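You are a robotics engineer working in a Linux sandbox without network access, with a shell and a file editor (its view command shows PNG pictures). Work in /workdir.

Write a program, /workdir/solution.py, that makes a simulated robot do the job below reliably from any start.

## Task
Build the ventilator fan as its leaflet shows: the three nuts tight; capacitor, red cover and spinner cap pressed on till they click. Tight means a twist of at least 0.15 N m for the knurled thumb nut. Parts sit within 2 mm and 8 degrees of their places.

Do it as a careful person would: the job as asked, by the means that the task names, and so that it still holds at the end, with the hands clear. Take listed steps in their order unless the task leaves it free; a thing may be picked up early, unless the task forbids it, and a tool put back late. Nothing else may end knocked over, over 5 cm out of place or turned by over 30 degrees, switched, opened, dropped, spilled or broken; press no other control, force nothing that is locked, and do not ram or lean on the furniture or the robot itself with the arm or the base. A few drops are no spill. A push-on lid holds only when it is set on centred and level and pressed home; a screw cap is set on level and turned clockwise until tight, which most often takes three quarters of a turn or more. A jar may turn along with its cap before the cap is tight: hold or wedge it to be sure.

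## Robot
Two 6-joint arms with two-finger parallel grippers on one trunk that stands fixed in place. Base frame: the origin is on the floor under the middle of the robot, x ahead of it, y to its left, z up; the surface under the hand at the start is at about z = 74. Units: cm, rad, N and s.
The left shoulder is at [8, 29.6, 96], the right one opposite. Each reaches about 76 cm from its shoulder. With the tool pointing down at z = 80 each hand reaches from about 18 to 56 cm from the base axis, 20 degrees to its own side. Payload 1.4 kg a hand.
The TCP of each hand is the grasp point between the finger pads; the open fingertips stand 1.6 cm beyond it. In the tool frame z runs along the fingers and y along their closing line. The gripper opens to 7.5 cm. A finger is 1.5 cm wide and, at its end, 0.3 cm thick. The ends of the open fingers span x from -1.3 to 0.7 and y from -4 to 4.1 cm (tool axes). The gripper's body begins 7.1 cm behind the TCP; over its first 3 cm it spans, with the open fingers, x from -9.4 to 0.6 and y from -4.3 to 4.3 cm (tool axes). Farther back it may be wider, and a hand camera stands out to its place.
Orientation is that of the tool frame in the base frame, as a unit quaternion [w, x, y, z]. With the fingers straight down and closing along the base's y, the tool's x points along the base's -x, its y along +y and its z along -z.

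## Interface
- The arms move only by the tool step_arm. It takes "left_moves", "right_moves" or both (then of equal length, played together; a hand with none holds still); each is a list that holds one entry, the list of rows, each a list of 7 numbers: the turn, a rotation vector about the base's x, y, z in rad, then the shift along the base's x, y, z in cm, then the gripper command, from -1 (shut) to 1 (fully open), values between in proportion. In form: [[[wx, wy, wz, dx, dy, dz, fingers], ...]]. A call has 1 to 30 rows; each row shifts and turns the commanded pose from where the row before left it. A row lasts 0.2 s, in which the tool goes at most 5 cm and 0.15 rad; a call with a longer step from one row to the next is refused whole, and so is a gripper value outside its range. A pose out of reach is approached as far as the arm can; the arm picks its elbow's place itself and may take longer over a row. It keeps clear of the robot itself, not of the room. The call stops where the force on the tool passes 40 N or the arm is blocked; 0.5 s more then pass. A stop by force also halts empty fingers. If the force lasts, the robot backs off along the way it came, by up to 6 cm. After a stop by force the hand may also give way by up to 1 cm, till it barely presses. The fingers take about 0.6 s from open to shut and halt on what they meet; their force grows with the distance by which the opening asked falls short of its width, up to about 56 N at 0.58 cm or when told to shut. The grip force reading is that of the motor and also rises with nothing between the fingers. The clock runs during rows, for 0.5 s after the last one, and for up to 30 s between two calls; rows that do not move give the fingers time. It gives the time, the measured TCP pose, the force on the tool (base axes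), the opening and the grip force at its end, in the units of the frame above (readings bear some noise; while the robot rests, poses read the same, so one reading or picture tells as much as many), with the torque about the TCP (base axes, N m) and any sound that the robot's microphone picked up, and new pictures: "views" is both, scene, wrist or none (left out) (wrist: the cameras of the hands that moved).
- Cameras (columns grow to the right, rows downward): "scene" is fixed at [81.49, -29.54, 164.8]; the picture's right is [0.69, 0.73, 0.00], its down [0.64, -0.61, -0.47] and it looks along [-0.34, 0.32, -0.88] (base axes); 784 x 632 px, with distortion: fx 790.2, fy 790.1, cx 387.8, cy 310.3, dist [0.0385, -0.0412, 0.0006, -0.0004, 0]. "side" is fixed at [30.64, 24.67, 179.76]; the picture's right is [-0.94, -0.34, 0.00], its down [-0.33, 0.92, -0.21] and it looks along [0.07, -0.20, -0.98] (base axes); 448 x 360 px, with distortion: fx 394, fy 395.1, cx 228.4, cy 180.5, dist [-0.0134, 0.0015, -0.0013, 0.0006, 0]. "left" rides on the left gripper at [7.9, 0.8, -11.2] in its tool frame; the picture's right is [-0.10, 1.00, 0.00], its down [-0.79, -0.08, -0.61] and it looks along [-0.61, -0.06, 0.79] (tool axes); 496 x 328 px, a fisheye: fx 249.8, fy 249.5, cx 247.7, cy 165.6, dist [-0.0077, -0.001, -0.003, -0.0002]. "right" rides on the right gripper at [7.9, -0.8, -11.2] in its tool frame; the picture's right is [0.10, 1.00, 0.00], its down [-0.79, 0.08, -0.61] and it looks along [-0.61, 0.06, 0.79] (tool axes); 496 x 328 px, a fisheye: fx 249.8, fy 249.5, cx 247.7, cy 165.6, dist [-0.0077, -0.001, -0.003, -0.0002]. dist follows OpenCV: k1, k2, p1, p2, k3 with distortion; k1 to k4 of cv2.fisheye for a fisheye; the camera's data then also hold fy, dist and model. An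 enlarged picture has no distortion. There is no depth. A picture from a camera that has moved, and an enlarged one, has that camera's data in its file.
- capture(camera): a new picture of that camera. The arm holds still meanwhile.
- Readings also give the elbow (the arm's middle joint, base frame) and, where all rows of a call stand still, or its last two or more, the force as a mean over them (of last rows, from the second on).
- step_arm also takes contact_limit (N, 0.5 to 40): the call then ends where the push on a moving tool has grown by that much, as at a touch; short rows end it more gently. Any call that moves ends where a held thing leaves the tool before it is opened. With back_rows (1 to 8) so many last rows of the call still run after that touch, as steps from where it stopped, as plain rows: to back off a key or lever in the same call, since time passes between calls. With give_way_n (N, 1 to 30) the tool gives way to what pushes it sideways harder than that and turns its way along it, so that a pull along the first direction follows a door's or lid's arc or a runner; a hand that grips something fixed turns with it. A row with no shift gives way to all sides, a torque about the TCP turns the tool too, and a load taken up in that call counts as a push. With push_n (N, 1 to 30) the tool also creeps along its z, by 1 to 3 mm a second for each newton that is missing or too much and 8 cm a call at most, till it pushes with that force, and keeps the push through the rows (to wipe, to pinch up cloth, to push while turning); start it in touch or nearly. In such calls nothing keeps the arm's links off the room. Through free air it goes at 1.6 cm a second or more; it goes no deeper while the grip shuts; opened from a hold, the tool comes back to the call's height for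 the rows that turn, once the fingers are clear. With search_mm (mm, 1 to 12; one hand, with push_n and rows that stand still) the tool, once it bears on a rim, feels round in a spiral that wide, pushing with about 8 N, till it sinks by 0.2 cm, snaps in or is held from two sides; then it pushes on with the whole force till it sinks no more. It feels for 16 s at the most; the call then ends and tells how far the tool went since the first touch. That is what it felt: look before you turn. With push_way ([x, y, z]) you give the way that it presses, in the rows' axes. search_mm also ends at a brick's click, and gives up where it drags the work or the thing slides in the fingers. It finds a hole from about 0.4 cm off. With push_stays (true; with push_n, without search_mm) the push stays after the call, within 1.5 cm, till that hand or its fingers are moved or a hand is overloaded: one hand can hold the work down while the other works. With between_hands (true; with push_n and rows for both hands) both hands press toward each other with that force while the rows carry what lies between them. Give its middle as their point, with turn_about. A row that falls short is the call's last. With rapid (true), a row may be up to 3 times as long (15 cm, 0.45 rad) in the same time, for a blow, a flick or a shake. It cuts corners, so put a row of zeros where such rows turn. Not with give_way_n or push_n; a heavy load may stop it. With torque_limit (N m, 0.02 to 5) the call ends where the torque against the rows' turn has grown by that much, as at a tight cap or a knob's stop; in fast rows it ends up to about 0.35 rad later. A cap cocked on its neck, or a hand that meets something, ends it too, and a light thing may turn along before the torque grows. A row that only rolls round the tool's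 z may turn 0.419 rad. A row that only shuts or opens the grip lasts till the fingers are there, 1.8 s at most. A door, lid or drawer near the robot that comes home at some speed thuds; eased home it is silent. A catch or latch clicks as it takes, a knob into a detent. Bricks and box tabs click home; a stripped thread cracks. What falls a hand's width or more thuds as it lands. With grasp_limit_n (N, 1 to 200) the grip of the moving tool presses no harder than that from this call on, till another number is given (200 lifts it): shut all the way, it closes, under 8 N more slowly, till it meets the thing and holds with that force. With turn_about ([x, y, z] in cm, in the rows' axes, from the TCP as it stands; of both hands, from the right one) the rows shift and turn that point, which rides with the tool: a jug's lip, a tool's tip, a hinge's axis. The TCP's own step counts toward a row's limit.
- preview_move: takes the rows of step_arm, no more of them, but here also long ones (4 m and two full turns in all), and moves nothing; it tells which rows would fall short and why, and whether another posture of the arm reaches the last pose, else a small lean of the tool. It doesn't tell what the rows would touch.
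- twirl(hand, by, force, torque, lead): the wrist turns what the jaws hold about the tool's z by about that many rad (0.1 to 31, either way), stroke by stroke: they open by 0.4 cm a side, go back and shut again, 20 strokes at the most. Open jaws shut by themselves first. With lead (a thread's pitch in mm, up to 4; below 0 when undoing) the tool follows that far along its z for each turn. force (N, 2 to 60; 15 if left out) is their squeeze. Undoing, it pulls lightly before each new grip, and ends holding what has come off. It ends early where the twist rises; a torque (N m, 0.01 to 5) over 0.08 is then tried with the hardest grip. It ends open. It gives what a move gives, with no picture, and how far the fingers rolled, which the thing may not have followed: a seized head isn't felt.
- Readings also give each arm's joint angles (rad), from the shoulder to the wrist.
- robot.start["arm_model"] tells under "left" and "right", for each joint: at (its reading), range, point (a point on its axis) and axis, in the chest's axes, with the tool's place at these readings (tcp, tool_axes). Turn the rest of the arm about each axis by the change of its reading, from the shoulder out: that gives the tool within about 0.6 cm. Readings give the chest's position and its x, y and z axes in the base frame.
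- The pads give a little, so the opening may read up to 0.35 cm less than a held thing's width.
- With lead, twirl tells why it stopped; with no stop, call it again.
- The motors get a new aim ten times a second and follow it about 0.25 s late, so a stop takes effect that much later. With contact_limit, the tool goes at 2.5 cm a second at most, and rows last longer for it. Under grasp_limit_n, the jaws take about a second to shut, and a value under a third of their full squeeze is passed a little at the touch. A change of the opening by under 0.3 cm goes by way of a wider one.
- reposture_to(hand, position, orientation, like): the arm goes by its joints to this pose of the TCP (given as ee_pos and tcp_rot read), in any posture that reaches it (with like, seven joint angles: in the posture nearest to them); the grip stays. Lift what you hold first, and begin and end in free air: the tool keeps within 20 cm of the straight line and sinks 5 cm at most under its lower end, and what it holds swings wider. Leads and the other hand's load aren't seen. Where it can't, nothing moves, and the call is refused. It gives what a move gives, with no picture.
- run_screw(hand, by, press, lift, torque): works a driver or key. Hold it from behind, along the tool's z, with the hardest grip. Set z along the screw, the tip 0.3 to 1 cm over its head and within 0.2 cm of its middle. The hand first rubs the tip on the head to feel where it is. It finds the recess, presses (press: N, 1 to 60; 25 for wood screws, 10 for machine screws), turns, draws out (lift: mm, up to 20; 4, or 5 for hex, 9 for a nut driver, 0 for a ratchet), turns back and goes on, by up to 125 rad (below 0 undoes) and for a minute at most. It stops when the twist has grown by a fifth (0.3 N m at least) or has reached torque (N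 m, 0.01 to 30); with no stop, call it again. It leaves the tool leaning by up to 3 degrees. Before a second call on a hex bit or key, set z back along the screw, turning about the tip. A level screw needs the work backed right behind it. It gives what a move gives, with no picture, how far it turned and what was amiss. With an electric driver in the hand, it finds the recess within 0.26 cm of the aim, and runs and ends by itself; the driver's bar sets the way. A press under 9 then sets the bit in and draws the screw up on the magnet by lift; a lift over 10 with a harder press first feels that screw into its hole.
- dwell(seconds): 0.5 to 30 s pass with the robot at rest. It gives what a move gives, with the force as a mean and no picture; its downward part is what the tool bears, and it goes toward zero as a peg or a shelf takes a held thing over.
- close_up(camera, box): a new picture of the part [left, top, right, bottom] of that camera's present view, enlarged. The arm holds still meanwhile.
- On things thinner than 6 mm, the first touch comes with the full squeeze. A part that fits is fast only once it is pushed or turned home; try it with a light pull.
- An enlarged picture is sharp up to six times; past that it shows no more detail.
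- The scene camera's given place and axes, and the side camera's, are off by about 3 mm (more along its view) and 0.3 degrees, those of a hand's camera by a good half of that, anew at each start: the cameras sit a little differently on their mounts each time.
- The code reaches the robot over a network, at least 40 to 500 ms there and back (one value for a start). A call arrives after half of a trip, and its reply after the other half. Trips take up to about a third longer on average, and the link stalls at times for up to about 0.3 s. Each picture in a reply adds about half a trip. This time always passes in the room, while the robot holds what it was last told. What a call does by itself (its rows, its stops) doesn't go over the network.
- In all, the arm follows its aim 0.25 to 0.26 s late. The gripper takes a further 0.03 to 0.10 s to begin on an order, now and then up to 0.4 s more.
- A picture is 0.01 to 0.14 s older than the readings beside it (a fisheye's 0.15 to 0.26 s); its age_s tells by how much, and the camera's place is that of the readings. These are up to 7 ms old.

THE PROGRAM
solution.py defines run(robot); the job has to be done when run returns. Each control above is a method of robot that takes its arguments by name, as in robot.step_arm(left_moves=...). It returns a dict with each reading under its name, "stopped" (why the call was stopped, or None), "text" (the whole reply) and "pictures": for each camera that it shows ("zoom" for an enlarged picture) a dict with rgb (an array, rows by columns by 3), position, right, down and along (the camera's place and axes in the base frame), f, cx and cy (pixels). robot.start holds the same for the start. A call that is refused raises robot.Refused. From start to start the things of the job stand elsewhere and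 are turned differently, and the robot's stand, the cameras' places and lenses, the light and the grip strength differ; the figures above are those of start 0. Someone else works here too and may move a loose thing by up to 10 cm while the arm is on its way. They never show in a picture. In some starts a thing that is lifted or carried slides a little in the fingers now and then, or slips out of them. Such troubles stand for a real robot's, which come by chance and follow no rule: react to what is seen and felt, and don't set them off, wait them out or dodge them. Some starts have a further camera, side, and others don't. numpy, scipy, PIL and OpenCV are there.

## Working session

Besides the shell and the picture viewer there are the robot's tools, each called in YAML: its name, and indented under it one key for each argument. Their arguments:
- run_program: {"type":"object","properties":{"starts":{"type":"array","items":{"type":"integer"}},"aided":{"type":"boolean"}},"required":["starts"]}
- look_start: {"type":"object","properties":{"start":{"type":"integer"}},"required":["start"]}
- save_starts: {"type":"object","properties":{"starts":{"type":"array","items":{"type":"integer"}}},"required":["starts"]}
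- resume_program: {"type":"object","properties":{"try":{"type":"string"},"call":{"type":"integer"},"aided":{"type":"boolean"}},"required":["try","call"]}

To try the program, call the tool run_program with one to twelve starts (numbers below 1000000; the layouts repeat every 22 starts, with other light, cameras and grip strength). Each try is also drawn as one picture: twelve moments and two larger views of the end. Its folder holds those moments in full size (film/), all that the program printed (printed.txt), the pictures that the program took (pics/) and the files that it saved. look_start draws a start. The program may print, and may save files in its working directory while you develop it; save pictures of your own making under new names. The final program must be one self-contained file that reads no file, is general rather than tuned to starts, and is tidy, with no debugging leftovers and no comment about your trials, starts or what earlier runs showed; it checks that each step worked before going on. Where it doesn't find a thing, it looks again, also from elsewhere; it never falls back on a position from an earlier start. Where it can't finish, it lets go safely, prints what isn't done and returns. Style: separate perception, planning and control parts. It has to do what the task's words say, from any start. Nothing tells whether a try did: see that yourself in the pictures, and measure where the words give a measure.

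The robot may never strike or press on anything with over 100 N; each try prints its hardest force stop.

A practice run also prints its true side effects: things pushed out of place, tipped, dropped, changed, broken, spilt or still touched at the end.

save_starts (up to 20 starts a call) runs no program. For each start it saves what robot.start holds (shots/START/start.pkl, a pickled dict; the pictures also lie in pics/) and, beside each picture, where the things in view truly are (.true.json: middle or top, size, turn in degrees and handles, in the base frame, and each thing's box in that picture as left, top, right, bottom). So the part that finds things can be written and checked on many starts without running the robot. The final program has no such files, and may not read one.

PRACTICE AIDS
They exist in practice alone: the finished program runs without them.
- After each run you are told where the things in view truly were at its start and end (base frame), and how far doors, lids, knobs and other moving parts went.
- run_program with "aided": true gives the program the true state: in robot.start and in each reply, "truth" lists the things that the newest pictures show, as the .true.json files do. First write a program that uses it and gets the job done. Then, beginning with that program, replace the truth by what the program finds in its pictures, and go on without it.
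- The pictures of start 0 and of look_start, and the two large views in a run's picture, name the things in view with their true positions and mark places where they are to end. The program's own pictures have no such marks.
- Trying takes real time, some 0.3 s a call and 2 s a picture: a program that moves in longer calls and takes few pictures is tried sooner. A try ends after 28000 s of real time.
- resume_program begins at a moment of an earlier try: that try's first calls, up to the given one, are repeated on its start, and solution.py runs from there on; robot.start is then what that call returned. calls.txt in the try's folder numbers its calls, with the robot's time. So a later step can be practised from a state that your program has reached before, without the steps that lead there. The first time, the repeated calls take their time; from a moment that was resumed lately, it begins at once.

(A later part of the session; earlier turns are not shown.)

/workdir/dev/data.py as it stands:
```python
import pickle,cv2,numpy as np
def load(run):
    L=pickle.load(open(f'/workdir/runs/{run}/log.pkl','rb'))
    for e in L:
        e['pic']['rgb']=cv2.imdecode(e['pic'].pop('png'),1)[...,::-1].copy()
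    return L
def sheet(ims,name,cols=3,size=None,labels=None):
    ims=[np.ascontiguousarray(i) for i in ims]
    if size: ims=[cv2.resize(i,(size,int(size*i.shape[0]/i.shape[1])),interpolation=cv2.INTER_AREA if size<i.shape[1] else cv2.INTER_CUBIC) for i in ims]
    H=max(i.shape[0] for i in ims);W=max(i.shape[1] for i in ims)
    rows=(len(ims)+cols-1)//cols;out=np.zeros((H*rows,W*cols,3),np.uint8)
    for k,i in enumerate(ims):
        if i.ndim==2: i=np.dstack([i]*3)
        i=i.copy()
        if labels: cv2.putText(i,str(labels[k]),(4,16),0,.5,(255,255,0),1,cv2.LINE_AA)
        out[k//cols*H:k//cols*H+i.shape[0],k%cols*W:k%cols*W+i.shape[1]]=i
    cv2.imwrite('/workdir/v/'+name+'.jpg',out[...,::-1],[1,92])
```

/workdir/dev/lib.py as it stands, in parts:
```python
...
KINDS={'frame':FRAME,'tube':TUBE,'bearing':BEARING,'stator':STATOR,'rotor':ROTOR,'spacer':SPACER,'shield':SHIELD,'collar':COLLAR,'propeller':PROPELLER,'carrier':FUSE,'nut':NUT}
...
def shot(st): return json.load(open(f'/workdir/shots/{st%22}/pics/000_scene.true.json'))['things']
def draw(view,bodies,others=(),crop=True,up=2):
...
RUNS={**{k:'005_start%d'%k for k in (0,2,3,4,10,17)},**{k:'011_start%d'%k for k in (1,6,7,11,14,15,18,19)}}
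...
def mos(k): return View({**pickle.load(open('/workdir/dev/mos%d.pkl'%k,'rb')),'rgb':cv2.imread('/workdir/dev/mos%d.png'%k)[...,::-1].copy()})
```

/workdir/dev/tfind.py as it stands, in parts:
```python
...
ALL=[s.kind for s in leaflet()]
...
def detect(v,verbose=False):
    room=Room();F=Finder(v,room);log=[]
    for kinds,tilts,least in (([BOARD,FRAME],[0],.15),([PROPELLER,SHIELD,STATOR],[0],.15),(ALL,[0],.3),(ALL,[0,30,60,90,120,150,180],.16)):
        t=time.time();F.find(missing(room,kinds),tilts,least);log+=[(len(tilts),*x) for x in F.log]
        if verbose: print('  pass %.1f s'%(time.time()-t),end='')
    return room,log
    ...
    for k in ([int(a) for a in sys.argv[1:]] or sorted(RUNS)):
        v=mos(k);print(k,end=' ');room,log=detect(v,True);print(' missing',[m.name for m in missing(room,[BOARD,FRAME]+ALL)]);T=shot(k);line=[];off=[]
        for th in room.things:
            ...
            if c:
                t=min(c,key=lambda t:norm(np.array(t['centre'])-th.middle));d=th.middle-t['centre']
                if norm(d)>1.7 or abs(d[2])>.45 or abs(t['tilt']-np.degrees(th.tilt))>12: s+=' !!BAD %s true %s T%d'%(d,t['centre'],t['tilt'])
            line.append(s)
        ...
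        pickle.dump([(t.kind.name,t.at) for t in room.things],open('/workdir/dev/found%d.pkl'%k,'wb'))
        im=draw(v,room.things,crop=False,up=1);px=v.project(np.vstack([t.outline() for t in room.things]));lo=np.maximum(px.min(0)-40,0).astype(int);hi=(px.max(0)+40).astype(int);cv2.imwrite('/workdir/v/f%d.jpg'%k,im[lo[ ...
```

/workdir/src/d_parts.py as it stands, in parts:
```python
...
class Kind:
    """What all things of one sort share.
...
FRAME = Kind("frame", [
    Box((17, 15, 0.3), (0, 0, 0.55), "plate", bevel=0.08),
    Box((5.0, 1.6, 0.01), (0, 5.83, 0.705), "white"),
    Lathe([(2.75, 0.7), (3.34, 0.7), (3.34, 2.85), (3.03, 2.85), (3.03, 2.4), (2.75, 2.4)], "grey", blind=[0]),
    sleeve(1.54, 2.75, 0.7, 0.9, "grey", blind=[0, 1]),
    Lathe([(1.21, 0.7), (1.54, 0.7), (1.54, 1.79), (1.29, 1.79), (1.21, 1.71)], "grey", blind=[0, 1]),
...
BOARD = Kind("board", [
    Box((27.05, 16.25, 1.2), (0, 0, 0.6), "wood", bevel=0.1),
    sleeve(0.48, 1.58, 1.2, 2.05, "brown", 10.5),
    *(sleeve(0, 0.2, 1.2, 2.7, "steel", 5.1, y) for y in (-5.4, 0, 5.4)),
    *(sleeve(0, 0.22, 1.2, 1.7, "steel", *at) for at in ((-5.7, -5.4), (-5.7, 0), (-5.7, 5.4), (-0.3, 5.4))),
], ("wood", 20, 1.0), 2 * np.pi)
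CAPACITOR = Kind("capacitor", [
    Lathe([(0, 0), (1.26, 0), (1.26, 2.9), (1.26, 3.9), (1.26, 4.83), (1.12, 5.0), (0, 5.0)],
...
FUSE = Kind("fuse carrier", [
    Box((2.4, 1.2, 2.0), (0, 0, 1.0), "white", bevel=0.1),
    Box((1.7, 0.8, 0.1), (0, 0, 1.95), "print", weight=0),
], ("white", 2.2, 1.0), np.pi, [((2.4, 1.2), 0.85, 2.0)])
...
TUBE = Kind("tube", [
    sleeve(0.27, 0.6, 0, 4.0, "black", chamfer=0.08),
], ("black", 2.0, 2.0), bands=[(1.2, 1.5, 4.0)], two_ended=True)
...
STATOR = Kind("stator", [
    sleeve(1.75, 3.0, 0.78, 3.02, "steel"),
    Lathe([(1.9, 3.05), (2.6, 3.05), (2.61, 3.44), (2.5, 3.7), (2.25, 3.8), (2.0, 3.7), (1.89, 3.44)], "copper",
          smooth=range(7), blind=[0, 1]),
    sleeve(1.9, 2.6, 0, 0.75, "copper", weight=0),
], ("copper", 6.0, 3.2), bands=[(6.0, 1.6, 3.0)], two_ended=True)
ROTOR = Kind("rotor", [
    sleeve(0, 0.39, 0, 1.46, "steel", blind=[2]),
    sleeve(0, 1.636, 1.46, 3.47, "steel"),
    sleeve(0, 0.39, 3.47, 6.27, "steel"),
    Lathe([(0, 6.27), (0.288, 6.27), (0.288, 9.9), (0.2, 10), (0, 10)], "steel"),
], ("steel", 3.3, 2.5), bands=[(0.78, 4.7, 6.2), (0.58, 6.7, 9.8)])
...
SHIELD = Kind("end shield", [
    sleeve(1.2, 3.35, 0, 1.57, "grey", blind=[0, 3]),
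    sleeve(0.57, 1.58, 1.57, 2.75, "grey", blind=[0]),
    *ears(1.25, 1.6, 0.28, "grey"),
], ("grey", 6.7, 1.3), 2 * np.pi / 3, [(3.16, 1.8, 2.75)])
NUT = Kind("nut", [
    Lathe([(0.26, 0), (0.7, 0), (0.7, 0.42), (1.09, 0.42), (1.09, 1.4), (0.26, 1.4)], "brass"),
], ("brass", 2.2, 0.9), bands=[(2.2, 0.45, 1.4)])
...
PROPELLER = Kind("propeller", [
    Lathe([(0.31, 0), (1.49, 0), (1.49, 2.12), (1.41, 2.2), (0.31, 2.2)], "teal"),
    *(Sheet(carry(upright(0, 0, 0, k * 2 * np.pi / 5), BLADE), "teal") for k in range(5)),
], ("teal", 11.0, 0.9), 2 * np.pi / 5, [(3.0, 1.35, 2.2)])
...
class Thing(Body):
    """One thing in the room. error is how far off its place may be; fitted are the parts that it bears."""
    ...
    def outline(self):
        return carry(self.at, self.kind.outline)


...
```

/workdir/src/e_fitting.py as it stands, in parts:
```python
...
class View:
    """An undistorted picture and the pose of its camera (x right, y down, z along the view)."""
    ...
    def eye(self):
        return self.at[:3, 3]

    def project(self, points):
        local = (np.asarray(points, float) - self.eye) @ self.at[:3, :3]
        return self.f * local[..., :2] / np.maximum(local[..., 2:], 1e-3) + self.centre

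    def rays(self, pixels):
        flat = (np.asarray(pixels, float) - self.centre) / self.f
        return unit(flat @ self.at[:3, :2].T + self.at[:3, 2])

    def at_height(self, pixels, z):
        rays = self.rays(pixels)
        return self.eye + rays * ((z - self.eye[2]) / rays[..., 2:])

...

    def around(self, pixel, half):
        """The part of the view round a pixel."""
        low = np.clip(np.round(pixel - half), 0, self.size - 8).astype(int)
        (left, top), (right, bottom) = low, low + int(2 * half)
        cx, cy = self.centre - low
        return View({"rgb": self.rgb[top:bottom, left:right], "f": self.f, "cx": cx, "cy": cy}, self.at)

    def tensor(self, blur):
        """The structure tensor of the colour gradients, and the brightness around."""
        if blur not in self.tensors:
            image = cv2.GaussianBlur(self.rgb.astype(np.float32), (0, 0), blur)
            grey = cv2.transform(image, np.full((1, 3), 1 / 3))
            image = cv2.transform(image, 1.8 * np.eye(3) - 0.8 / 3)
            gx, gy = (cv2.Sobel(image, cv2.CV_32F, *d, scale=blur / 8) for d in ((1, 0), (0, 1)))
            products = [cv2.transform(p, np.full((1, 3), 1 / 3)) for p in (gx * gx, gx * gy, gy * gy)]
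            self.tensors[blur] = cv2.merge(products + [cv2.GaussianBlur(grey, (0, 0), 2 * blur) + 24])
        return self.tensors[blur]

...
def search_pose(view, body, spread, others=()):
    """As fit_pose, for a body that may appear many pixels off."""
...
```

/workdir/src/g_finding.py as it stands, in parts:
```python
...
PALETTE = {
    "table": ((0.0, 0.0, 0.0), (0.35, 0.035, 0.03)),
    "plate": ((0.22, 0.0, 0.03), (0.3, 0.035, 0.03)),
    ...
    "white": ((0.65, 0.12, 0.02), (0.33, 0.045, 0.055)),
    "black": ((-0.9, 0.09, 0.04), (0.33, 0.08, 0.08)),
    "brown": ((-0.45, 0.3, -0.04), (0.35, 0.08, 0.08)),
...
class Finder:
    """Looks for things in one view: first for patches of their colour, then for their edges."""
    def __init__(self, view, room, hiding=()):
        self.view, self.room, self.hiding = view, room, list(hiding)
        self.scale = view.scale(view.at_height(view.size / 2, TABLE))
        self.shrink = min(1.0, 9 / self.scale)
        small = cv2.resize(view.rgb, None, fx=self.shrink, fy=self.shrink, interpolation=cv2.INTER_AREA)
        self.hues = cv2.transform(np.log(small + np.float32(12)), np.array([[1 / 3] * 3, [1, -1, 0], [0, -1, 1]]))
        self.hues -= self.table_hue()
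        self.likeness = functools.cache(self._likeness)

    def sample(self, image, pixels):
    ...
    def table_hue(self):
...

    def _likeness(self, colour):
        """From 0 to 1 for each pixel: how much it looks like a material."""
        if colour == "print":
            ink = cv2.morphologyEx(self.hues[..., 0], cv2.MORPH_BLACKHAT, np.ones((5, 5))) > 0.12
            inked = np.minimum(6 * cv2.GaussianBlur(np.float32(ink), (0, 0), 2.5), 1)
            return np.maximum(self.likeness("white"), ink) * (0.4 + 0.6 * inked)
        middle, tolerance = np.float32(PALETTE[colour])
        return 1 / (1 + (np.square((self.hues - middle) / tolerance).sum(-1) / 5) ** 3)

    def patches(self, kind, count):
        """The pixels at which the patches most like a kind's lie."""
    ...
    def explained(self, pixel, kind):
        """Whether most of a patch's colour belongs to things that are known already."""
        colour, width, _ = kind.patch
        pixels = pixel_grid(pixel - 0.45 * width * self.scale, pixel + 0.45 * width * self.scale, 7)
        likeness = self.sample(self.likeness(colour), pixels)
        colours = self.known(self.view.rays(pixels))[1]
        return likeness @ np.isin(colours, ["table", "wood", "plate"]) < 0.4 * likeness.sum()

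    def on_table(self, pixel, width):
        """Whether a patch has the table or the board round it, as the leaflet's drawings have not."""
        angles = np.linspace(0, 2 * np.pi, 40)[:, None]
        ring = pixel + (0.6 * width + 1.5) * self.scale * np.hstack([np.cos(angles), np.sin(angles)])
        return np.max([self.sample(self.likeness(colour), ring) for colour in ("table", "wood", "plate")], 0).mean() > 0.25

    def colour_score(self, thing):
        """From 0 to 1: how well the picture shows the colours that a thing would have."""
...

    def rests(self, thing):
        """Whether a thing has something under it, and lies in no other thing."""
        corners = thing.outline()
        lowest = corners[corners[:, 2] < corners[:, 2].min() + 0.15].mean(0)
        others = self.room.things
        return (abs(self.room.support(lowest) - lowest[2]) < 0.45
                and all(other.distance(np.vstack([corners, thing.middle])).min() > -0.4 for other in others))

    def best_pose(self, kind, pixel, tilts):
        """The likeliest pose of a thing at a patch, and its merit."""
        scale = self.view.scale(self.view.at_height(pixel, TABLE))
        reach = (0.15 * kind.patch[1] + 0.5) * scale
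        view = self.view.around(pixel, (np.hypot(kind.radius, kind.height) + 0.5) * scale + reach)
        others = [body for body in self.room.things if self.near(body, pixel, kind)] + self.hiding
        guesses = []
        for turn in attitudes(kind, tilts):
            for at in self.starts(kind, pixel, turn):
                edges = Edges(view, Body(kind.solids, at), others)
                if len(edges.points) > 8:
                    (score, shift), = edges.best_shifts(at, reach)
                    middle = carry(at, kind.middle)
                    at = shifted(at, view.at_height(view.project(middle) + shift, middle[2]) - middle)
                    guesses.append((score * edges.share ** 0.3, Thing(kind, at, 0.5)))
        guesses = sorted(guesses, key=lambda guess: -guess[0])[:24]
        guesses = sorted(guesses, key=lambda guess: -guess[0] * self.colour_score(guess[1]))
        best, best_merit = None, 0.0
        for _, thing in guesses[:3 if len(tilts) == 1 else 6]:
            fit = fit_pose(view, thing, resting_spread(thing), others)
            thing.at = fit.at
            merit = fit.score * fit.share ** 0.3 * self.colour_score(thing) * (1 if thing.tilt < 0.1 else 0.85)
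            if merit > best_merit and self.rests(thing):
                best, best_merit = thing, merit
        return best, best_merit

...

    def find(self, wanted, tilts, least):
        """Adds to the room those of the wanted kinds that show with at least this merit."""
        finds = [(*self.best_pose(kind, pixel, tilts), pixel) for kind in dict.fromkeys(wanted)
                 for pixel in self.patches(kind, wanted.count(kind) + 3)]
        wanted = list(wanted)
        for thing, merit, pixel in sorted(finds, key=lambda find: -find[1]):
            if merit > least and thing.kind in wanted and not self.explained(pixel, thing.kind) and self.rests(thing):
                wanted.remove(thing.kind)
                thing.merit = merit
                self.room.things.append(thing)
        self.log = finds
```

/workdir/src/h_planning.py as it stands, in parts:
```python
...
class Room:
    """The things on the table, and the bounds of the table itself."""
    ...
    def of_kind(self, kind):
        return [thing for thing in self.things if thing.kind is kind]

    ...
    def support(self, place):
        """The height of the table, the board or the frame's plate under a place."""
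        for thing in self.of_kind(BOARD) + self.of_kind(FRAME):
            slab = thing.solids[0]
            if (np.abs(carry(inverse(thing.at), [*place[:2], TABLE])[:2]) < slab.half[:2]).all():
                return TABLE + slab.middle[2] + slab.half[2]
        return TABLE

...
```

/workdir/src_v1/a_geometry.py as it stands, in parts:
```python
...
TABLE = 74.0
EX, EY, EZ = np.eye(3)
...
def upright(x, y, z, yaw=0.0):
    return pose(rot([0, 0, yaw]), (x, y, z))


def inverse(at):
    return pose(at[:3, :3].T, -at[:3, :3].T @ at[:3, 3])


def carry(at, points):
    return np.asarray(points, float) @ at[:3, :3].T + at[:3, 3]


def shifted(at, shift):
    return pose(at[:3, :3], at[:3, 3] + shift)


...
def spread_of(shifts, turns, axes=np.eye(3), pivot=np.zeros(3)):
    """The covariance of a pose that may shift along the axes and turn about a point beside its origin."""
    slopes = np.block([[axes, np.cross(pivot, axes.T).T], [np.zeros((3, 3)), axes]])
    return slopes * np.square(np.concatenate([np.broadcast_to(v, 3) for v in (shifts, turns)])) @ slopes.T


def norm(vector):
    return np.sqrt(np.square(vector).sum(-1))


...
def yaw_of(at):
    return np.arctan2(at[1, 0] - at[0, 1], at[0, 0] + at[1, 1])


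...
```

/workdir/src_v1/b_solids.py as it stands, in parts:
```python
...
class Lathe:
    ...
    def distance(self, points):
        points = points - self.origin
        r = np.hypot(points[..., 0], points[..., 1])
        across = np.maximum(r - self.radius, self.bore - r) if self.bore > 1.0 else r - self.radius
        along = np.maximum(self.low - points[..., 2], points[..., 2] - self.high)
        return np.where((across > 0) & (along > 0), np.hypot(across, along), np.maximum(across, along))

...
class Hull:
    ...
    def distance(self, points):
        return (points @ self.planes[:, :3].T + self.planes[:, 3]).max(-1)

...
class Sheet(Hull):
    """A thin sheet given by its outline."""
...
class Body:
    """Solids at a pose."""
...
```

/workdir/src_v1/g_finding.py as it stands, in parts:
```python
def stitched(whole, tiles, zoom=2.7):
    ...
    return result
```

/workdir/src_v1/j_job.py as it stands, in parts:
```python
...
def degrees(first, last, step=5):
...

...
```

```bash
cd /workdir; export OPENBLAS_NUM_THREADS=1; cat > /tmp/a.py <<'E'
exec(open('/workdir/dev/lib.py').read())
C={2:((500,0),dict(tf=(851,64),tn=(980,147),bn=(887,265),bf=(794,162),rn=(955,247))),
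1:((0,0),dict(tf=(437,84),tn=(462,203),bn=(357,283),bf=(361,162),rn=(450,295))),
15:((1000,403),dict(tf=(1388,472),tn=(1496,544),bn=(1419,649),bf=(1331,562),rn=(1480,630))),
14:((500,403),dict(tf=(974,506),bn=(848,764),bf=(861,583),rn=(960,788))),
17:((1000,403),dict(tf=(1445,518),tn=(1433,653),bn=(1326,728),bf=(1357,598),rn=(1425,752))),
7:((1000,0),dict(tf=(1473,116),tn=(1432,305),bn=(1311,317),bf=(1369,177),rn=(1404,359))),
19:((500,806),dict(bn=(500,1004),bf=(726,1178))),4:((0,403),dict(bf=(203,752)))}
R={}
for k,(o,d) in C.items():
    v=mos(k);B=[a for n,a in pickle.load(open('dev/found%d.pkl'%k,'rb')) if n=='board'][0];print(k,B[:3,3],np.degrees(yaw_of(B)).round(1),end=' ')
    for n,p in d.items():
        px=(np.array(p)-o)*1.568*2.7
        if n[0]!='t': print(n,carry(inverse(B),v.at_height(px,74))[:2].round(1),end=' ')
        else: R.setdefault(n,[]).append((carry(inverse(B),v.eye),v.rays(px)@B[:3,:3]))
    print()
for n,r in R.items():
    A=sum(np.eye(3)-np.outer(d,d) for e,d in r);b=sum((np.eye(3)-np.outer(d,d))@e for e,d in r);p=np.linalg.solve(A,b);print(n,p,[round(norm(np.cross(p-e,d)),1) for e,d in r])
# wall
W={2:((500,0),[(577,142),(810,106)]),1:((0,0),[(178,91),(410,112)]),15:((1000,403),[(1150,545),(1345,510)]),11:((0,403),[(157,485),(403,489)]),14:((500,403),[(680,458),(925,490)]),10:((500,403),[(675,520),(905,533)]),18:((0,806),[(103,888),(385,870)])}
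for k,(o,ps) in W.items():
    v=mos(k);B=[a for n,a in pickle.load(open('dev/found%d.pkl'%k,'rb')) if n=='board'][0]
    P=[v.at_height((np.array(p)-o)*1.568*2.7,74) for p in ps];print(k,[carry(inverse(B),p)[:2].round(1) for p in P],P[0][:2].round(1))
for k in sorted(RUNS):
    B=[a for n,a in pickle.load(open('dev/found%d.pkl'%k,'rb')) if n=='board'][0];print(k,B[:2,3],np.degrees(yaw_of(B)).round(1),end='; ')
E
python /tmp/a.py
```

```text
2 [52.13 20.43 73.93] -0.2 bn [ 21.3 -44.4] bf [21.2 -2.4] rn [ 38.4 -46. ] 
1 [51.77 19.56 73.95] -0.0 bn [ 21.9 -47.2] bf [23.1 -3.5] rn [ 41.6 -47.6] 
15 [53.67 17.51 73.94] 0.1 bn [ 21.3 -45.1] bf [20.6 -1.9] rn [ 40.3 -44.8] 
14 [52.21 15.21 73.93] 0.3 bn [ 17.5 -51.7] bf [17.7 -9.4] rn [ 36.7 -51.9] 
17 [52.77 15.54 73.94] -0.0 bn [ 20.8 -44.8] bf [20.4 -3.7] rn [ 40.2 -44.4] 
7 [52.14 16.59 73.95] -0.7 bn [ 21.4 -44.6] bf [21.6 -3.2] rn [ 41.  -44.4] 
19 [52.48 15.48 73.99] 0.0 bn [ 32.7 -63. ] bf [21.2 -2.2] 
4 [52.15 15.36 73.94] 0.1 bf [20.9 -2.4] 
tf [35.87 -3.14 25.93] [0.8, 2.0, 1.2, 4.0, 1.0, 1.4]
tn [ 36.96 -44.4   25.6 ] [0.4, 2.1, 0.4, 1.5, 0.1]
2 [array([-33. ,  32.5]), array([41.7, 24.6])] [19.3 53.1]
1 [array([-36.4,  26.2]), array([38.5, 24.5])] [15.4 45.8]
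15 [array([-28.2,  28.6]), array([42.1, 26.8])] [25.4 46. ]
11 [array([-37.9,  29.1]), array([41.4, 26.7])] [14.3 44.7]
14 [array([-37.2,  28. ]), array([33.4, 27.6])] [14.8 43.1]
10 [array([-37.8,  28.4]), array([35.6, 28.5])] [14.9 50.1]
18 [array([-40.7,  27.5]), array([36.8, 17.8])] [13.8 45.1]
0 [52.24 26.01] -0.1; 1 [51.77 19.56] -0.0; 2 [52.13 20.43] -0.2; 3 [50.47 16.38] -2.0; 4 [52.15 15.36] 0.1; 6 [52.87 15.56] 0.1; 7 [52.14 16.59] -0.7; 10 [52.76 21.77] 0.1; 11 [52.27 15.69] 0.1; 14 [52.21 15.21] 0.3; 15 [53.67 17.51] 0.1; 17 [52.77 15.54] -0.0; 18 [54.44 17.57] -0.1; 19 [52.48 15.48] 0.0; 
```

```bash
cd /workdir; export OPENBLAS_NUM_THREADS=1; python - <<'E'
p='src/e_fitting.py';s=open(p).read()
a=s.index('    def around(self');b=s.index('    def tensor(self')
s=s[:a]+'''    def around(self, pixel, half, most=np.inf):
        """The part of the view round a pixel, made smaller where it would be over so many pixels wide."""
        low = np.clip(np.round(pixel - half), 0, self.size - 32).astype(int)
        (left, top), (right, bottom) = low, np.maximum(pixel + half, low + 32).astype(int)
        scale = min(1.0, most / (2 * half))
        rgb = cv2.resize(self.rgb[top:bottom, left:right], None, fx=scale, fy=scale, interpolation=cv2.INTER_AREA)
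        cx, cy = (self.centre - low + 0.5) * scale - 0.5
        return View({"rgb": rgb, "f": self.f * scale, "cx": cx, "cy": cy}, self.at)

'''+s[b:]
open(p,'w').write(s)
p='src/d_parts.py';s=open(p).read()
s=s.replace('''CAPACITOR = Kind(''','''LEAFLET = Kind("leaflet", [
    Sheet([(0, -21, 0), (0, 21, 0), (15.3, 21, 25.7), (15.3, -21, 25.7), (0, -21, 0)], "white"),
    Sheet([(0, -21, 0), (19.5, -21, 0), (19.5, 21, 0), (0, 21, 0)], "white"),
], ("white", 35, 13), 2 * np.pi)
CAPACITOR = Kind(''')
open(p,'w').write(s)
p='src/g_finding.py';s=open(p).read()
s=s.replace('''        reach = (0.15 * kind.patch[1] + 0.5) * scale
        view = self.view.around(pixel, (np.hypot(kind.radius, kind.height) + 0.5) * scale + reach)
''','''        leeway = 0.15 * kind.patch[1] + 0.5
        view = self.view.around(pixel, (np.hypot(kind.radius, kind.height) + 0.5 + leeway) * scale, 360)
        reach = leeway * scale * view.f / self.view.f
''')
s=s.replace('''    def find(self, wanted''','''    def find_leaflet(self, board):
        """The leaflet stands behind the board and to its right; its drawings must not be taken for parts."""
        at = shifted(upright(*board.at[:2, 3], TABLE), (21, -24, 0))
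        view = self.view.around(self.view.project(carry(at, LEAFLET.middle)), 45 * self.scale, 500)
        fit = search_pose(view, Body(LEAFLET.solids, at), spread_of([2.5, 3.5, 0.05], [0.002, 0.002, 0.03]))
        self.room.things.append(Thing(LEAFLET, fit.at if fit.score > 0.2 else at))
        self.room.things[-1].merit = fit.score

    def find(self, wanted''')
open(p,'w').write(s)
p='dev/tfind.py';s=open(p).read()
s=s.replace("        if verbose:","        if BOARD in kinds: F.find_leaflet(room.of_kind(BOARD)[0])\n        if verbose:")
s=s.replace("d=th.middle-t['centre']","d=th.middle-t['centre']-off;").replace("line=[];off=[]","line=[];off=(room.of_kind(FRAME)[0].middle-T[0]['centre'])*[1,1,0]").replace("norm(d)>1.7","norm(d)>1.2")
s=s.replace("im=draw(v,room.things,crop=False,up=1);px=v.project(np.vstack([t.outline() for t in room.things]))","im=draw(v,room.things,crop=False,up=1);px=v.project(np.vstack([t.outline() for t in room.things if t.kind is not LEAFLET]))")
open(p,'w').write(s)
E
(python dev/tfind.py 0 1 2 3 4 6 7 > /tmp/o1 & python dev/tfind.py 10 11 14 15 17 18 19 > /tmp/o2; wait); cat /tmp/o1 /tmp/o2 | python -c "
import sys,re
for l in sys.stdin:
    if '|' in l: print('   ',' | '.join(x.strip() for x in l.split('|') if 'BAD' in x or ' T' in x or 'leaf' in x or float(x.split()[1])<.3))
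    else: print(l.rstrip())"
```

```text
0   pass 3.6 s  pass 0.8 s  pass 1.1 s  pass 0.5 s missing []
    leafl 0.63 | stato 0.23
    rej 0.38 spinner cap [32. 34. 75.]; 0.32 spinner cap [30. 37. 75.]; 0.26 fuse carrier [33. 34. 75.];
1   pass 3.5 s  pass 0.7 s  pass 1.0 s  pass 2.3 s missing ['bearing']
    board 0.27 | leafl 0.52 | shiel 0.32 !!BAD [-0.56 -1.22 -0.02] true [57.9, -37.3, 75.4] T0 | stato 0.26 | rotor 0.24
    rej 0.37 spinner cap [36. -5. 75.]; 0.35 spinner cap [36. 18. 75.]; 0.32 fuse carrier [36. -5. 75.];
2   pass 3.5 s  pass 0.7 s  pass 1.1 s  pass 2.4 s missing []
    leafl 0.45 | stato 0.27 | capac 0.45 T121 | rotor 0.26
    rej 0.29 spinner cap [37. 24. 75.]; 0.27 spinner cap [69. 14. 75.]; 0.24 spinner cap [49. 34. 75.];
3   pass 3.4 s  pass 0.7 s  pass 1.2 s  pass 5.0 s missing []
    leafl 0.31 | stato 0.21 | capac 0.41 T90 | carri 0.38 T153 !!BAD [-0.05 -0.04  0.09] true [38.9, 14.7, 76.2] T0 | rotor 0.25 T89 | tube 0.20 T59 !!BAD [  7.27 -11.47   0.92] true [45.8, 37.8, 74.6] T90
    rej 0.32 fuse carrier [51. 27. 75.]; 0.23 fuse carrier [51. 28. 75.]; 0.19 spinner cap [50. 28. 75.];
4   pass 3.5 s  pass 0.6 s  pass 1.0 s  pass 2.9 s missing ['rotor']
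    leafl 0.51 | stato 0.24 | space 0.39 T31 !!BAD [-0.12  0.05  0.28] true [33.3, 7.6, 74.5] T0 | tube 0.19 T30 !!BAD [10.91 23.89  0.03] true [57.8, -14.0, 76.0] T0 | tube 0.19 T30 !!BAD [17.61 28.09  0.03] true [57.8, -14.0, 76.0] T0
    rej 0.38 spinner cap [60. 28. 75.]; 0.25 fuse carrier [61. 28. 75.]; 0.22 nylon spacer [35. 18. 74.];
6   pass 3.3 s  pass 0.7 s  pass 1.2 s  pass 3.1 s missing []
    leafl 0.60 | shiel 0.41 !!BAD [-1.29  0.05 -0.03] true [49.7, -32.1, 75.4] T0 | stato 0.26 | tube 0.32 T59 !!BAD [ 0.36 -1.42  0.69] true [47.4, 26.2, 76.0] T0 | rotor 0.22
    rej 0.38 spinner cap [44. 23. 76.]; 0.36 spinner cap [41. 31. 75.]; 0.33 spinner cap [50. 30. 75.];
7   pass 3.3 s  pass 0.7 s  pass 1.0 s  pass 0.5 s missing []
    board 0.26 | leafl 0.49
    rej 0.36 spinner cap [48. 11. 76.]; 0.32 spinner cap [47. 15. 76.]; 0.28 fuse carrier [48. 11. 76.];
10   pass 3.7 s  pass 0.8 s  pass 1.3 s  pass 3.4 s missing []
    leafl 0.35 | stato 0.26 | carri 0.44 !!BAD [ 0.16  1.13 -0.26] true [54.9, 31.4, 75.2] T90 | nut 0.42 !!BAD [-0.26  2.23 -1.2 ] true [40.3, 28.5, 75.9] T0 | tube 0.28 T29 !!BAD [ 0.13  0.17 -0.01] true [62.5, 30.1, 76.0] T0 | rotor 0.23 | tube 0.19 T59 !!BAD [  8.34 -19.49  -0.47] true [36.0, 29.4, 76.0] T0
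    rej 0.30 fuse carrier [55. 17. 76.]; 0.26 spinner cap [55. 22. 76.]; 0.26 spinner cap [55. 17. 76.];
11   pass 3.5 s  pass 0.7 s  pass 1.1 s  pass 2.2 s missing []
    leafl 0.50 | stato 0.26 | carri 0.52 T90 | beari 0.28 | tube 0.17 T27 !!BAD [ 19.02 -12.59   0.03] true [53.0, 6.0, 76.0] T0
    rej 0.42 fuse carrier [37. 19. 75.]; 0.39 spinner cap [37. 20. 75.]; 0.37 spinner cap [37. 24. 75.];
14   pass 3.2 s  pass 0.7 s  pass 1.0 s  pass 2.5 s missing ['bearing']
    leafl 0.60 | rotor 0.24
    rej 0.31 spinner cap [37. 13. 75.]; 0.30 spinner cap [36. 17. 75.]; 0.29 spinner cap [69. 17. 75.];
15   pass 3.6 s  pass 0.6 s  pass 1.2 s  pass 1.8 s missing []
    board 0.26 | leafl 0.50 | shiel 0.47 !!BAD [ 1.3  -0.31 -0.02] true [62.3, -23.9, 75.4] T0 | stato 0.27 | tube 0.52 !!BAD [ 1.06  2.61 -1.2 ] true [61.2, 23.5, 77.2] T0 | carri 0.39 T90 | cap 0.18 T150
    rej 0.43 spinner cap [73. 20. 75.]; 0.41 fuse carrier [71. 16. 75.]; 0.41 spinner cap [70. 15. 75.];
17   pass 3.3 s  pass 0.7 s  pass 1.0 s  pass 2.7 s missing ['bearing']
    leafl 0.31 | stato 0.27 | space 0.46 T67 !!BAD [ 35.24 -54.94  -0.8 ] true [40.9, 8.8, 75.7] T0 | rotor 0.25 | beari 0.24 | nut 0.18 T89 !!BAD [0.06 0.   0.09] true [38.4, 24.3, 75.0] T55
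    rej 0.42 spinner cap [33. 18. 75.]; 0.34 fuse carrier [32. 18. 75.]; 0.32 nylon spacer [41.  9. 76.];
18   pass 3.4 s  pass 0.7 s  pass 1.0 s  pass 2.5 s missing []
    board 0.25 | leafl 0.53 | shiel 0.46 !!BAD [-0.84 -1.07 -0.02] true [51.7, -29.1, 75.4] T0 | tube 0.32 T89 | rotor 0.26 | tube 0.25 T89
    rej 0.23 spinner cap [43. 23. 76.]; 0.20 spinner cap [ 63. -15.  75.]; 0.17 nylon spacer [51. 30. 74.];
19   pass 3.4 s  pass 0.7 s  pass 1.1 s  pass 4.5 s missing ['capacitor', 'rotor']
    leafl 0.59 | shiel 0.29 !!BAD [ 0.42 -1.18 -0.02] true [63.1, -28.9, 75.4] T0 | stato 0.26 | space 0.37 !!BAD [-0.67 -0.14 -1.2 ] true [39.4, 8.6, 75.7] T0 | carri 0.18 T90 !!BAD [-1.27  8.02  0.54] true [69.2, 9.3, 74.6] T90 | tube 0.18 T26 !!BAD [ -0.75 -12.02  -0.47] true [51.0, 7.9, 77.2] T0 | tube 0.18 T29 !!BAD [11.08 -3.41 -1.17] true [64.5, 17.5, 77.2] T0
    rej 0.14 spinner cap [68. 17. 75.]; 0.14 tube [70. 18. 76.]; 0.14 fuse carrier [ 66. -18.  75.];
```

```bash
cd /workdir; export OPENBLAS_NUM_THREADS=1; cat > /tmp/a.py <<'E'
exec(open('/workdir/dev/lib.py').read())
BY={v.name:v for v in list(globals().values()) if isinstance(v,Kind)}
ims=[];lab=[]
for k in (1,3,4,6,10,11,14,17,19):
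    v=mos(k);room=Room();fd=[Thing(BY[n],a) for n,a in pickle.load(open('dev/found%d.pkl'%k,'rb'))];T=shot(k)
    off=([t for t in fd if t.kind is FRAME][0].middle-T[0]['centre'])*[1,1,0]
    for t in T:
        kind=KINDS[t['name'].split()[-1]]
        if kind.radius>2.5 or any(f.kind is kind and norm(f.middle-off-t['centre'])<1.3 and abs(np.degrees(f.tilt)-t['tilt'])<15 for f in fd): continue
        room.things=[f for f in fd if f.kind in(BOARD,FRAME,LEAFLET,PROPELLER,SHIELD,STATOR)];F=Finder(v,room)
        c=np.array(t['centre'])+off+EZ*(kind.patch[2]-kind.height/2)*(t['tilt']<5);px=v.project(c);P=F.patches(kind,30);d=[norm(p-px)/F.scale for p in P];i=int(np.argmin(d)) if d else -1
        th,m=F.best_pose(kind,P[i] if d and d[i]<2 else px,[0] if t['tilt']<5 else [30,60,90])
        print(k,kind.name,t['centre'],t['tilt'],'patch rank',i,'d %.1f'%(d[i] if d else -1),'expl',F.explained(px,kind),'ontab',F.on_table(px,kind.patch[1]),'merit %.2f'%m,'col %.2f'%(F.colour_score(th) if th else 0))
        cr=v.around(px,4*F.scale);ims.append(draw(cr,[th] if th else [],room.things,crop=False));lab.append('%d %s'%(k,kind.name))
sheet(ims,'crops',6,215,lab)
E
python /tmp/a.py
```

```text
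1 bearing [47.1, 26.6, 75.2] 59 patch rank 4 d 0.5 expl False ontab True merit 0.13 col 0.58
3 tube [45.8, 37.8, 74.6] 90 patch rank 18 d 2.5 expl False ontab True merit 0.40 col 0.94
3 fuse carrier [38.9, 14.7, 76.2] 0 patch rank 2 d 0.3 expl False ontab True merit 0.29 col 0.84
4 tube [57.8, -14.0, 76.0] 0 patch rank 3 d 0.4 expl False ontab True merit 0.44 col 0.64
4 tube [45.4, -17.7, 76.0] 0 patch rank 2 d 0.3 expl False ontab True merit 0.48 col 0.71
4 rotor [67.7, 8.3, 79.0] 0 patch rank 14 d 4.8 expl False ontab True merit 0.22 col 0.43
4 nylon spacer [33.3, 7.6, 74.5] 0 patch rank 4 d 0.1 expl False ontab True merit 0.40 col 0.64
6 tube [64.6, 13.9, 77.2] 0 patch rank 24 d 3.0 expl True ontab True merit 0.44 col 0.78
10 tube [36.0, 29.4, 76.0] 0 patch rank 2 d 1.0 expl False ontab True merit 0.27 col 0.95
10 tube [60.5, 35.4, 76.0] 0 patch rank 18 d 0.8 expl False ontab True merit 0.56 col 0.97
10 fuse carrier [54.9, 31.4, 75.2] 90 patch rank 2 d 0.6 expl False ontab True merit 0.49 col 0.92
10 nut [40.3, 28.5, 75.9] 0 patch rank 1 d 0.2 expl False ontab True merit 0.42 col 0.77
11 tube [46.3, 30.6, 76.0] 0 patch rank 4 d 0.2 expl False ontab True merit 0.57 col 0.97
14 bearing [77.0, 12.1, 74.4] 0 patch rank 4 d 17.6 expl True ontab True merit 0.10 col 0.57
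17 bearing [46.8, 24.3, 75.1] 47 patch rank 1 d 8.5 expl False ontab True merit 0.13 col 0.62
17 nylon spacer [40.9, 8.8, 75.7] 0 patch rank 6 d 0.2 expl False ontab True merit 0.25 col 0.52
17 nut [38.4, 24.3, 75.0] 55 patch rank 2 d 0.1 expl False ontab True merit 0.18 col 0.58
19 tube [64.5, 17.5, 77.2] 0 patch rank 27 d 7.3 expl False ontab True merit 0.10 col 0.23
19 tube [51.0, 7.9, 77.2] 0 patch rank 24 d 0.6 expl False ontab True merit 0.17 col 0.30
19 rotor [69.0, 16.9, 79.0] 0 patch rank 18 d 1.4 expl False ontab True merit 0.24 col 0.42
19 nylon spacer [39.4, 8.6, 75.7] 0 patch rank 2 d 0.3 expl False ontab True merit 0.38 col 0.65
19 fuse carrier [69.2, 9.3, 74.6] 90 patch rank 15 d 1.9 expl False ontab True merit 0.07 col 0.31
```

View /workdir/v/crops.jpg

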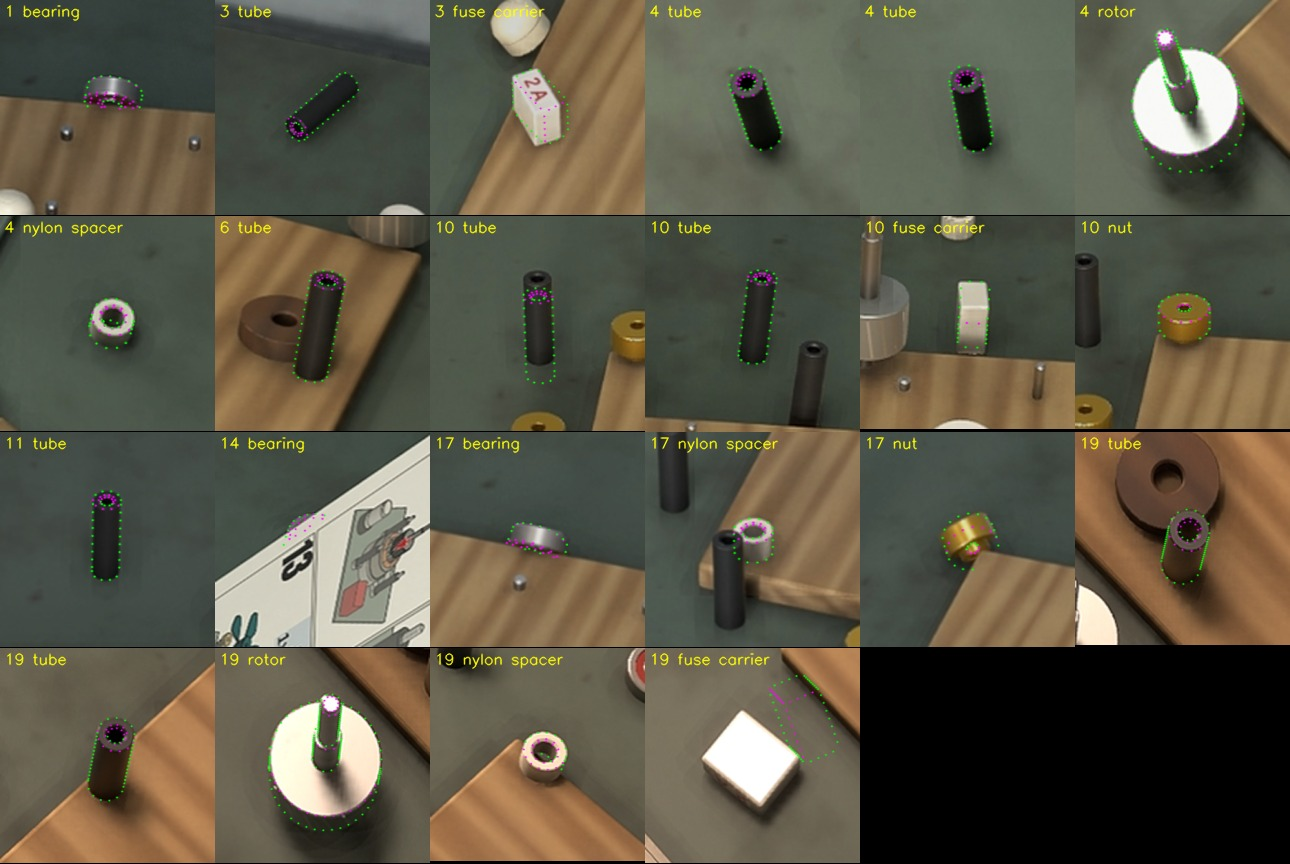

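```bash
cd /workdir; export OPENBLAS_NUM_THREADS=1; python - <<'E'
p='src/g_finding.py';s=open(p).read()
s=s.replace('''        self.hues -= self.table_hue()
''','''        self.hues -= self.table_hue()
        self.hues[..., 0] -= self.lighting()
''')
s=s.replace('''    def _likeness(self, colour):''','''    def lighting(self):
        """How much brighter than elsewhere the table is round each pixel."""
        coarse = cv2.resize(self.hues, None, fx=0.125, fy=0.125, interpolation=cv2.INTER_NEAREST)
        table = np.float32((np.abs(coarse) < [0.7, 0.05, 0.04]).all(-1))
        total, weight = (cv2.GaussianBlur(image, (0, 0), 3.0) for image in (table * coarse[..., 0], table))
        return cv2.resize(total / (weight + 0.02), self.hues.shape[1::-1])

    def _likeness(self, colour):''')
s=s.replace('''        return 1 / (1 + (np.square((self.hues - middle) / tolerance).sum(-1) / 5) ** 3)
''','''        likeness = 1 / (1 + (np.square((self.hues - middle) / tolerance).sum(-1) / 5) ** 3)
        glare = np.clip(5 * (self.hues[..., 0] - 0.45), 0, 1) * (np.abs(self.hues[..., 1:] - 0.08) < 0.16).all(-1)
        return np.maximum(likeness, glare) if colour in ("white", "grey", "steel") else likeness
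''')
s=s.replace('"table": ((0.0, 0.0, 0.0), (0.35, 0.035, 0.03))','"table": ((0.0, 0.01, 0.0), (0.2, 0.04, 0.035))')
s=s.replace('"black": ((-0.9, 0.09, 0.04), (0.33, 0.08, 0.08))','"black": ((-0.9, 0.13, 0.0), (0.3, 0.11, 0.11))')
s=s.replace("leeway = 0.15 * kind.patch[1] + 0.5","leeway = 0.5 + 0.15 * max(kind.patch[1], 1.5 * kind.height)")
s=s.replace('''            merit = fit.score * fit.share ** 0.3 * self.colour_score(thing) * (1 if thing.tilt < 0.1 else 0.85)
            if merit > best_merit and self.rests(thing):
''','''            merit = fit.score * fit.share ** 0.3 * self.colour_score(thing) * self.steadiness(thing)
            if merit > best_merit:
''')
a=s.index('    def rests(self');b=s.index('    def best_pose')
s=s[:a]+'''    def steadiness(self, thing):
        """From 0 to 1: how likely a thing is to lie so. It needs something under it, and room."""
        corners = thing.outline()
        lowest = corners[corners[:, 2] < corners[:, 2].min() + 0.15].mean(0)
        gap = min([other.distance(np.vstack([corners, thing.middle])).min() for other in self.room.things] + [9])
        if abs(self.room.support(lowest) - lowest[2]) > 0.45 or gap < -0.4:
            return 0.0
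        if thing.tilt < 0.1:
            return 1.0
        propped = gap < 0.3 and lowest[2] < TABLE + 0.4 and thing.kind.height < 2 * thing.kind.radius
        return 0.8 if abs(thing.tilt - np.pi / 2) < 0.12 else 0.7 if propped or thing.tilt > 3.04 else 0.5

'''+s[b:]
s=s.replace("and self.rests(thing):\n                wanted","and self.steadiness(thing):\n                wanted")
s=s.replace("wanted.count(kind) + 3)]","wanted.count(kind) + (3 if len(tilts) > 1 or kind.radius > 2.5 else 12))]")
open(p,'w').write(s)
p='dev/tfind.py';s=open(p).read()
s=s.replace("(ALL,[0],.3),(ALL,[0,30,60,90,120,150,180],.16)","(ALL,[0],.36),(ALL,[0,30,60,90,120,150,180],.16)").replace("norm(d)>1.2","norm(d)>1.5")
open(p,'w').write(s)
E
cat > dev/tf.sh <<'E'
cd /workdir; export OPENBLAS_NUM_THREADS=1
(python dev/tfind.py 0 1 2 3 4 6 7 > /tmp/o1 & python dev/tfind.py 10 11 14 15 17 18 19 > /tmp/o2; wait); cat /tmp/o1 /tmp/o2 | python -c "
import sys,re
for l in sys.stdin:
    if '|' in l: print('   ',' | '.join(x.strip() for x in l.split('|') if 'BAD' in x or ' T' in x or float(x.split()[1])<.25))
    elif 'rej' not in l: print(l.rstrip().replace('pass',''),end='')"
E
bash dev/tf.sh
```

```text
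0    3.4 s   0.8 s   1.8 s   3.6 s missing []    stato 0.23
1    3.6 s   0.7 s   2.0 s   2.8 s missing ['bearing']    rotor 0.23
2    3.2 s   0.7 s   1.9 s   2.9 s missing ['capacitor']    
3    3.3 s   0.6 s   1.8 s   5.0 s missing []    stato 0.21 | capac 0.45 T90 | carri 0.40 T178 !!BAD [-0.08  0.03  0.01] true [38.9, 14.7, 76.2] T0 | tube 0.34 T89 | rotor 0.25 T89
4    4.1 s   0.7 s   2.1 s   0.2 s missing []    stato 0.24
6    3.7 s   0.7 s   2.3 s   5.6 s missing ['tube']    rotor 0.21
7    3.7 s   0.6 s   2.0 s   2.7 s missing []    board 0.24
10    3.6 s   0.8 s   2.1 s   3.4 s missing ['rotor']    carri 0.42 !!BAD [ 0.18  0.61 -0.26] true [54.9, 31.4, 75.2] T90 | nut 0.41 !!BAD [-0.26  2.23 -1.2 ] true [40.3, 28.5, 75.9] T0
11    3.7 s   0.7 s   1.9 s   3.4 s missing []    carri 0.49 T90
14    3.4 s   0.6 s   1.9 s   2.9 s missing ['bearing']    
15    3.6 s   0.6 s   2.1 s   5.3 s missing ['spinner cap']    tube 0.43 !!BAD [ 1.05  2.59 -1.2 ] true [61.2, 23.5, 77.2] T0 | carri 0.39 T90
17    3.9 s   0.8 s   2.2 s   4.1 s missing ['bearing', 'nut']    beari 0.22
18    3.7 s   0.7 s   2.0 s   3.3 s missing ['tube']    board 0.24 | tube 0.27 T89
19    3.5 s   0.8 s   2.1 s   3.3 s missing ['tube', 'tube']    space 0.40 !!BAD [-0.67 -0.14 -1.2 ] true [39.4, 8.6, 75.7] T0 | carri 0.29 T90
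```

```bash
cd /workdir; export OPENBLAS_NUM_THREADS=1; sed -i 's/np.isin(colours, \["table", "wood", "plate"\]) < 0.4/np.isin(colours, ["table", "wood", "plate", "brown"]) < 0.4/' src/g_finding.py
cat > /tmp/b.py <<'E'
exec(open('/workdir/dev/lib.py').read())
BY={v.name:v for v in list(globals().values()) if isinstance(v,Kind)}
ims=[];lab=[]
for k,kind,c in ((2,CAPACITOR,(70,15.5,75.3)),(3,FUSE,(38.9,14.7,76.2)),(10,ROTOR,None),(10,FUSE,(54.9,31.4,75.2)),(17,NUT,(38.4,24.3,75)),(18,TUBE,(57,5,74.6)),(18,TUBE,(41,26.5,74.6)),(19,TUBE,(51,7.9,77.2)),(19,TUBE,(64.5,17.5,77.2))):
    v=mos(k);room=Room();fd=[Thing(BY[n],a) for n,a in pickle.load(open('dev/found%d.pkl'%k,'rb'))];T=shot(k)
    off=([t for t in fd if t.kind is FRAME][0].middle-T[0]['centre'])*[1,1,0]
    if c is None: c=np.array([t['centre'] for t in T if 'rotor' in t['name']][0])-[0,0,2.5]
    room.things=[f for f in fd if not(f.kind is kind and norm(f.middle-c-off)<3)];F=Finder(v,room)
    px=v.project(c+off);P=F.patches(kind,30);d=[norm(p-px)/F.scale for p in P];i=int(np.argmin(d)) if d else -1
    print(k,kind.name,'rank',i,'d %.1f'%(d[i] if d else -1),'expl',F.explained(px,kind),'ontab',F.on_table(px,kind.patch[1]),end=' ')
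    for tl in (0,30,60,90,180):
        th,m=F.best_pose(kind,P[i] if d and d[i]<2 else px,[tl]);print('| %d: %.2f c%.2f'%(tl,m,F.colour_score(th) if th else 0),end=' ')
    print()
    cr=v.around(px,4*F.scale);ims.append(cr.rgb);lab.append('%d %s'%(k,kind.name))
    for col in (kind.patch[0],'print'): 
        ims.append(cv2.getRectSubPix((F.likeness(col)*255).astype(np.uint8),(72,72),tuple(px*F.shrink)));lab.append(col)
sheet(ims,'crops',9,145,lab)
E
python /tmp/b.py
```

```text
2 capacitor rank 4 d 1.5 expl False ontab True | 0: 0.07 c0.53 | 30: 0.08 c0.83 | 60: 0.25 c0.89 | 90: 0.42 c0.93 | 180: 0.05 c0.42 
3 fuse carrier rank 0 d 0.2 expl False ontab True | 0: 0.30 c0.95 | 30: 0.21 c0.87 | 60: 0.17 c0.79 | 90: 0.35 c0.89 | 180: 0.40 c0.91 
10 rotor rank 6 d 0.8 expl False ontab True | 0: 0.20 c0.56 | 30: 0.07 c0.58 | 60: 0.09 c0.57 | 90: 0.12 c0.56 | 180: 0.07 c0.46 
10 fuse carrier rank 1 d 0.4 expl False ontab True | 0: 0.42 c0.70 | 30: 0.19 c0.64 | 60: 0.30 c0.97 | 90: 0.43 c0.91 | 180: 0.38 c0.90 
17 nut rank 0 d 0.1 expl False ontab True | 0: 0.10 c0.52 | 30: 0.13 c0.65 | 60: 0.15 c0.66 | 90: 0.16 c0.56 | 180: 0.07 c0.54 
18 tube rank 1 d 0.2 expl False ontab True | 0: 0.09 c0.64 | 30: 0.14 c0.81 | 60: 0.15 c0.84 | 90: 0.27 c0.87 | 180: 0.00 c0.00 
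18 tube rank 0 d 0.2 expl False ontab True | 0: 0.12 c0.63 | 30: 0.09 c0.69 | 60: 0.08 c0.70 | 90: 0.16 c0.67 | 180: 0.00 c0.00 
19 tube rank 21 d 0.1 expl False ontab True | 0: 0.24 c0.43 | 30: 0.04 c0.28 | 60: 0.04 c0.33 | 90: 0.00 c0.00 | 180: 0.00 c0.00 
19 tube rank 0 d 7.8 expl False ontab True | 0: 0.16 c0.36 | 30: 0.03 c0.29 | 60: 0.03 c0.30 | 90: 0.06 c0.29 | 180: 0.00 c0.00 
```

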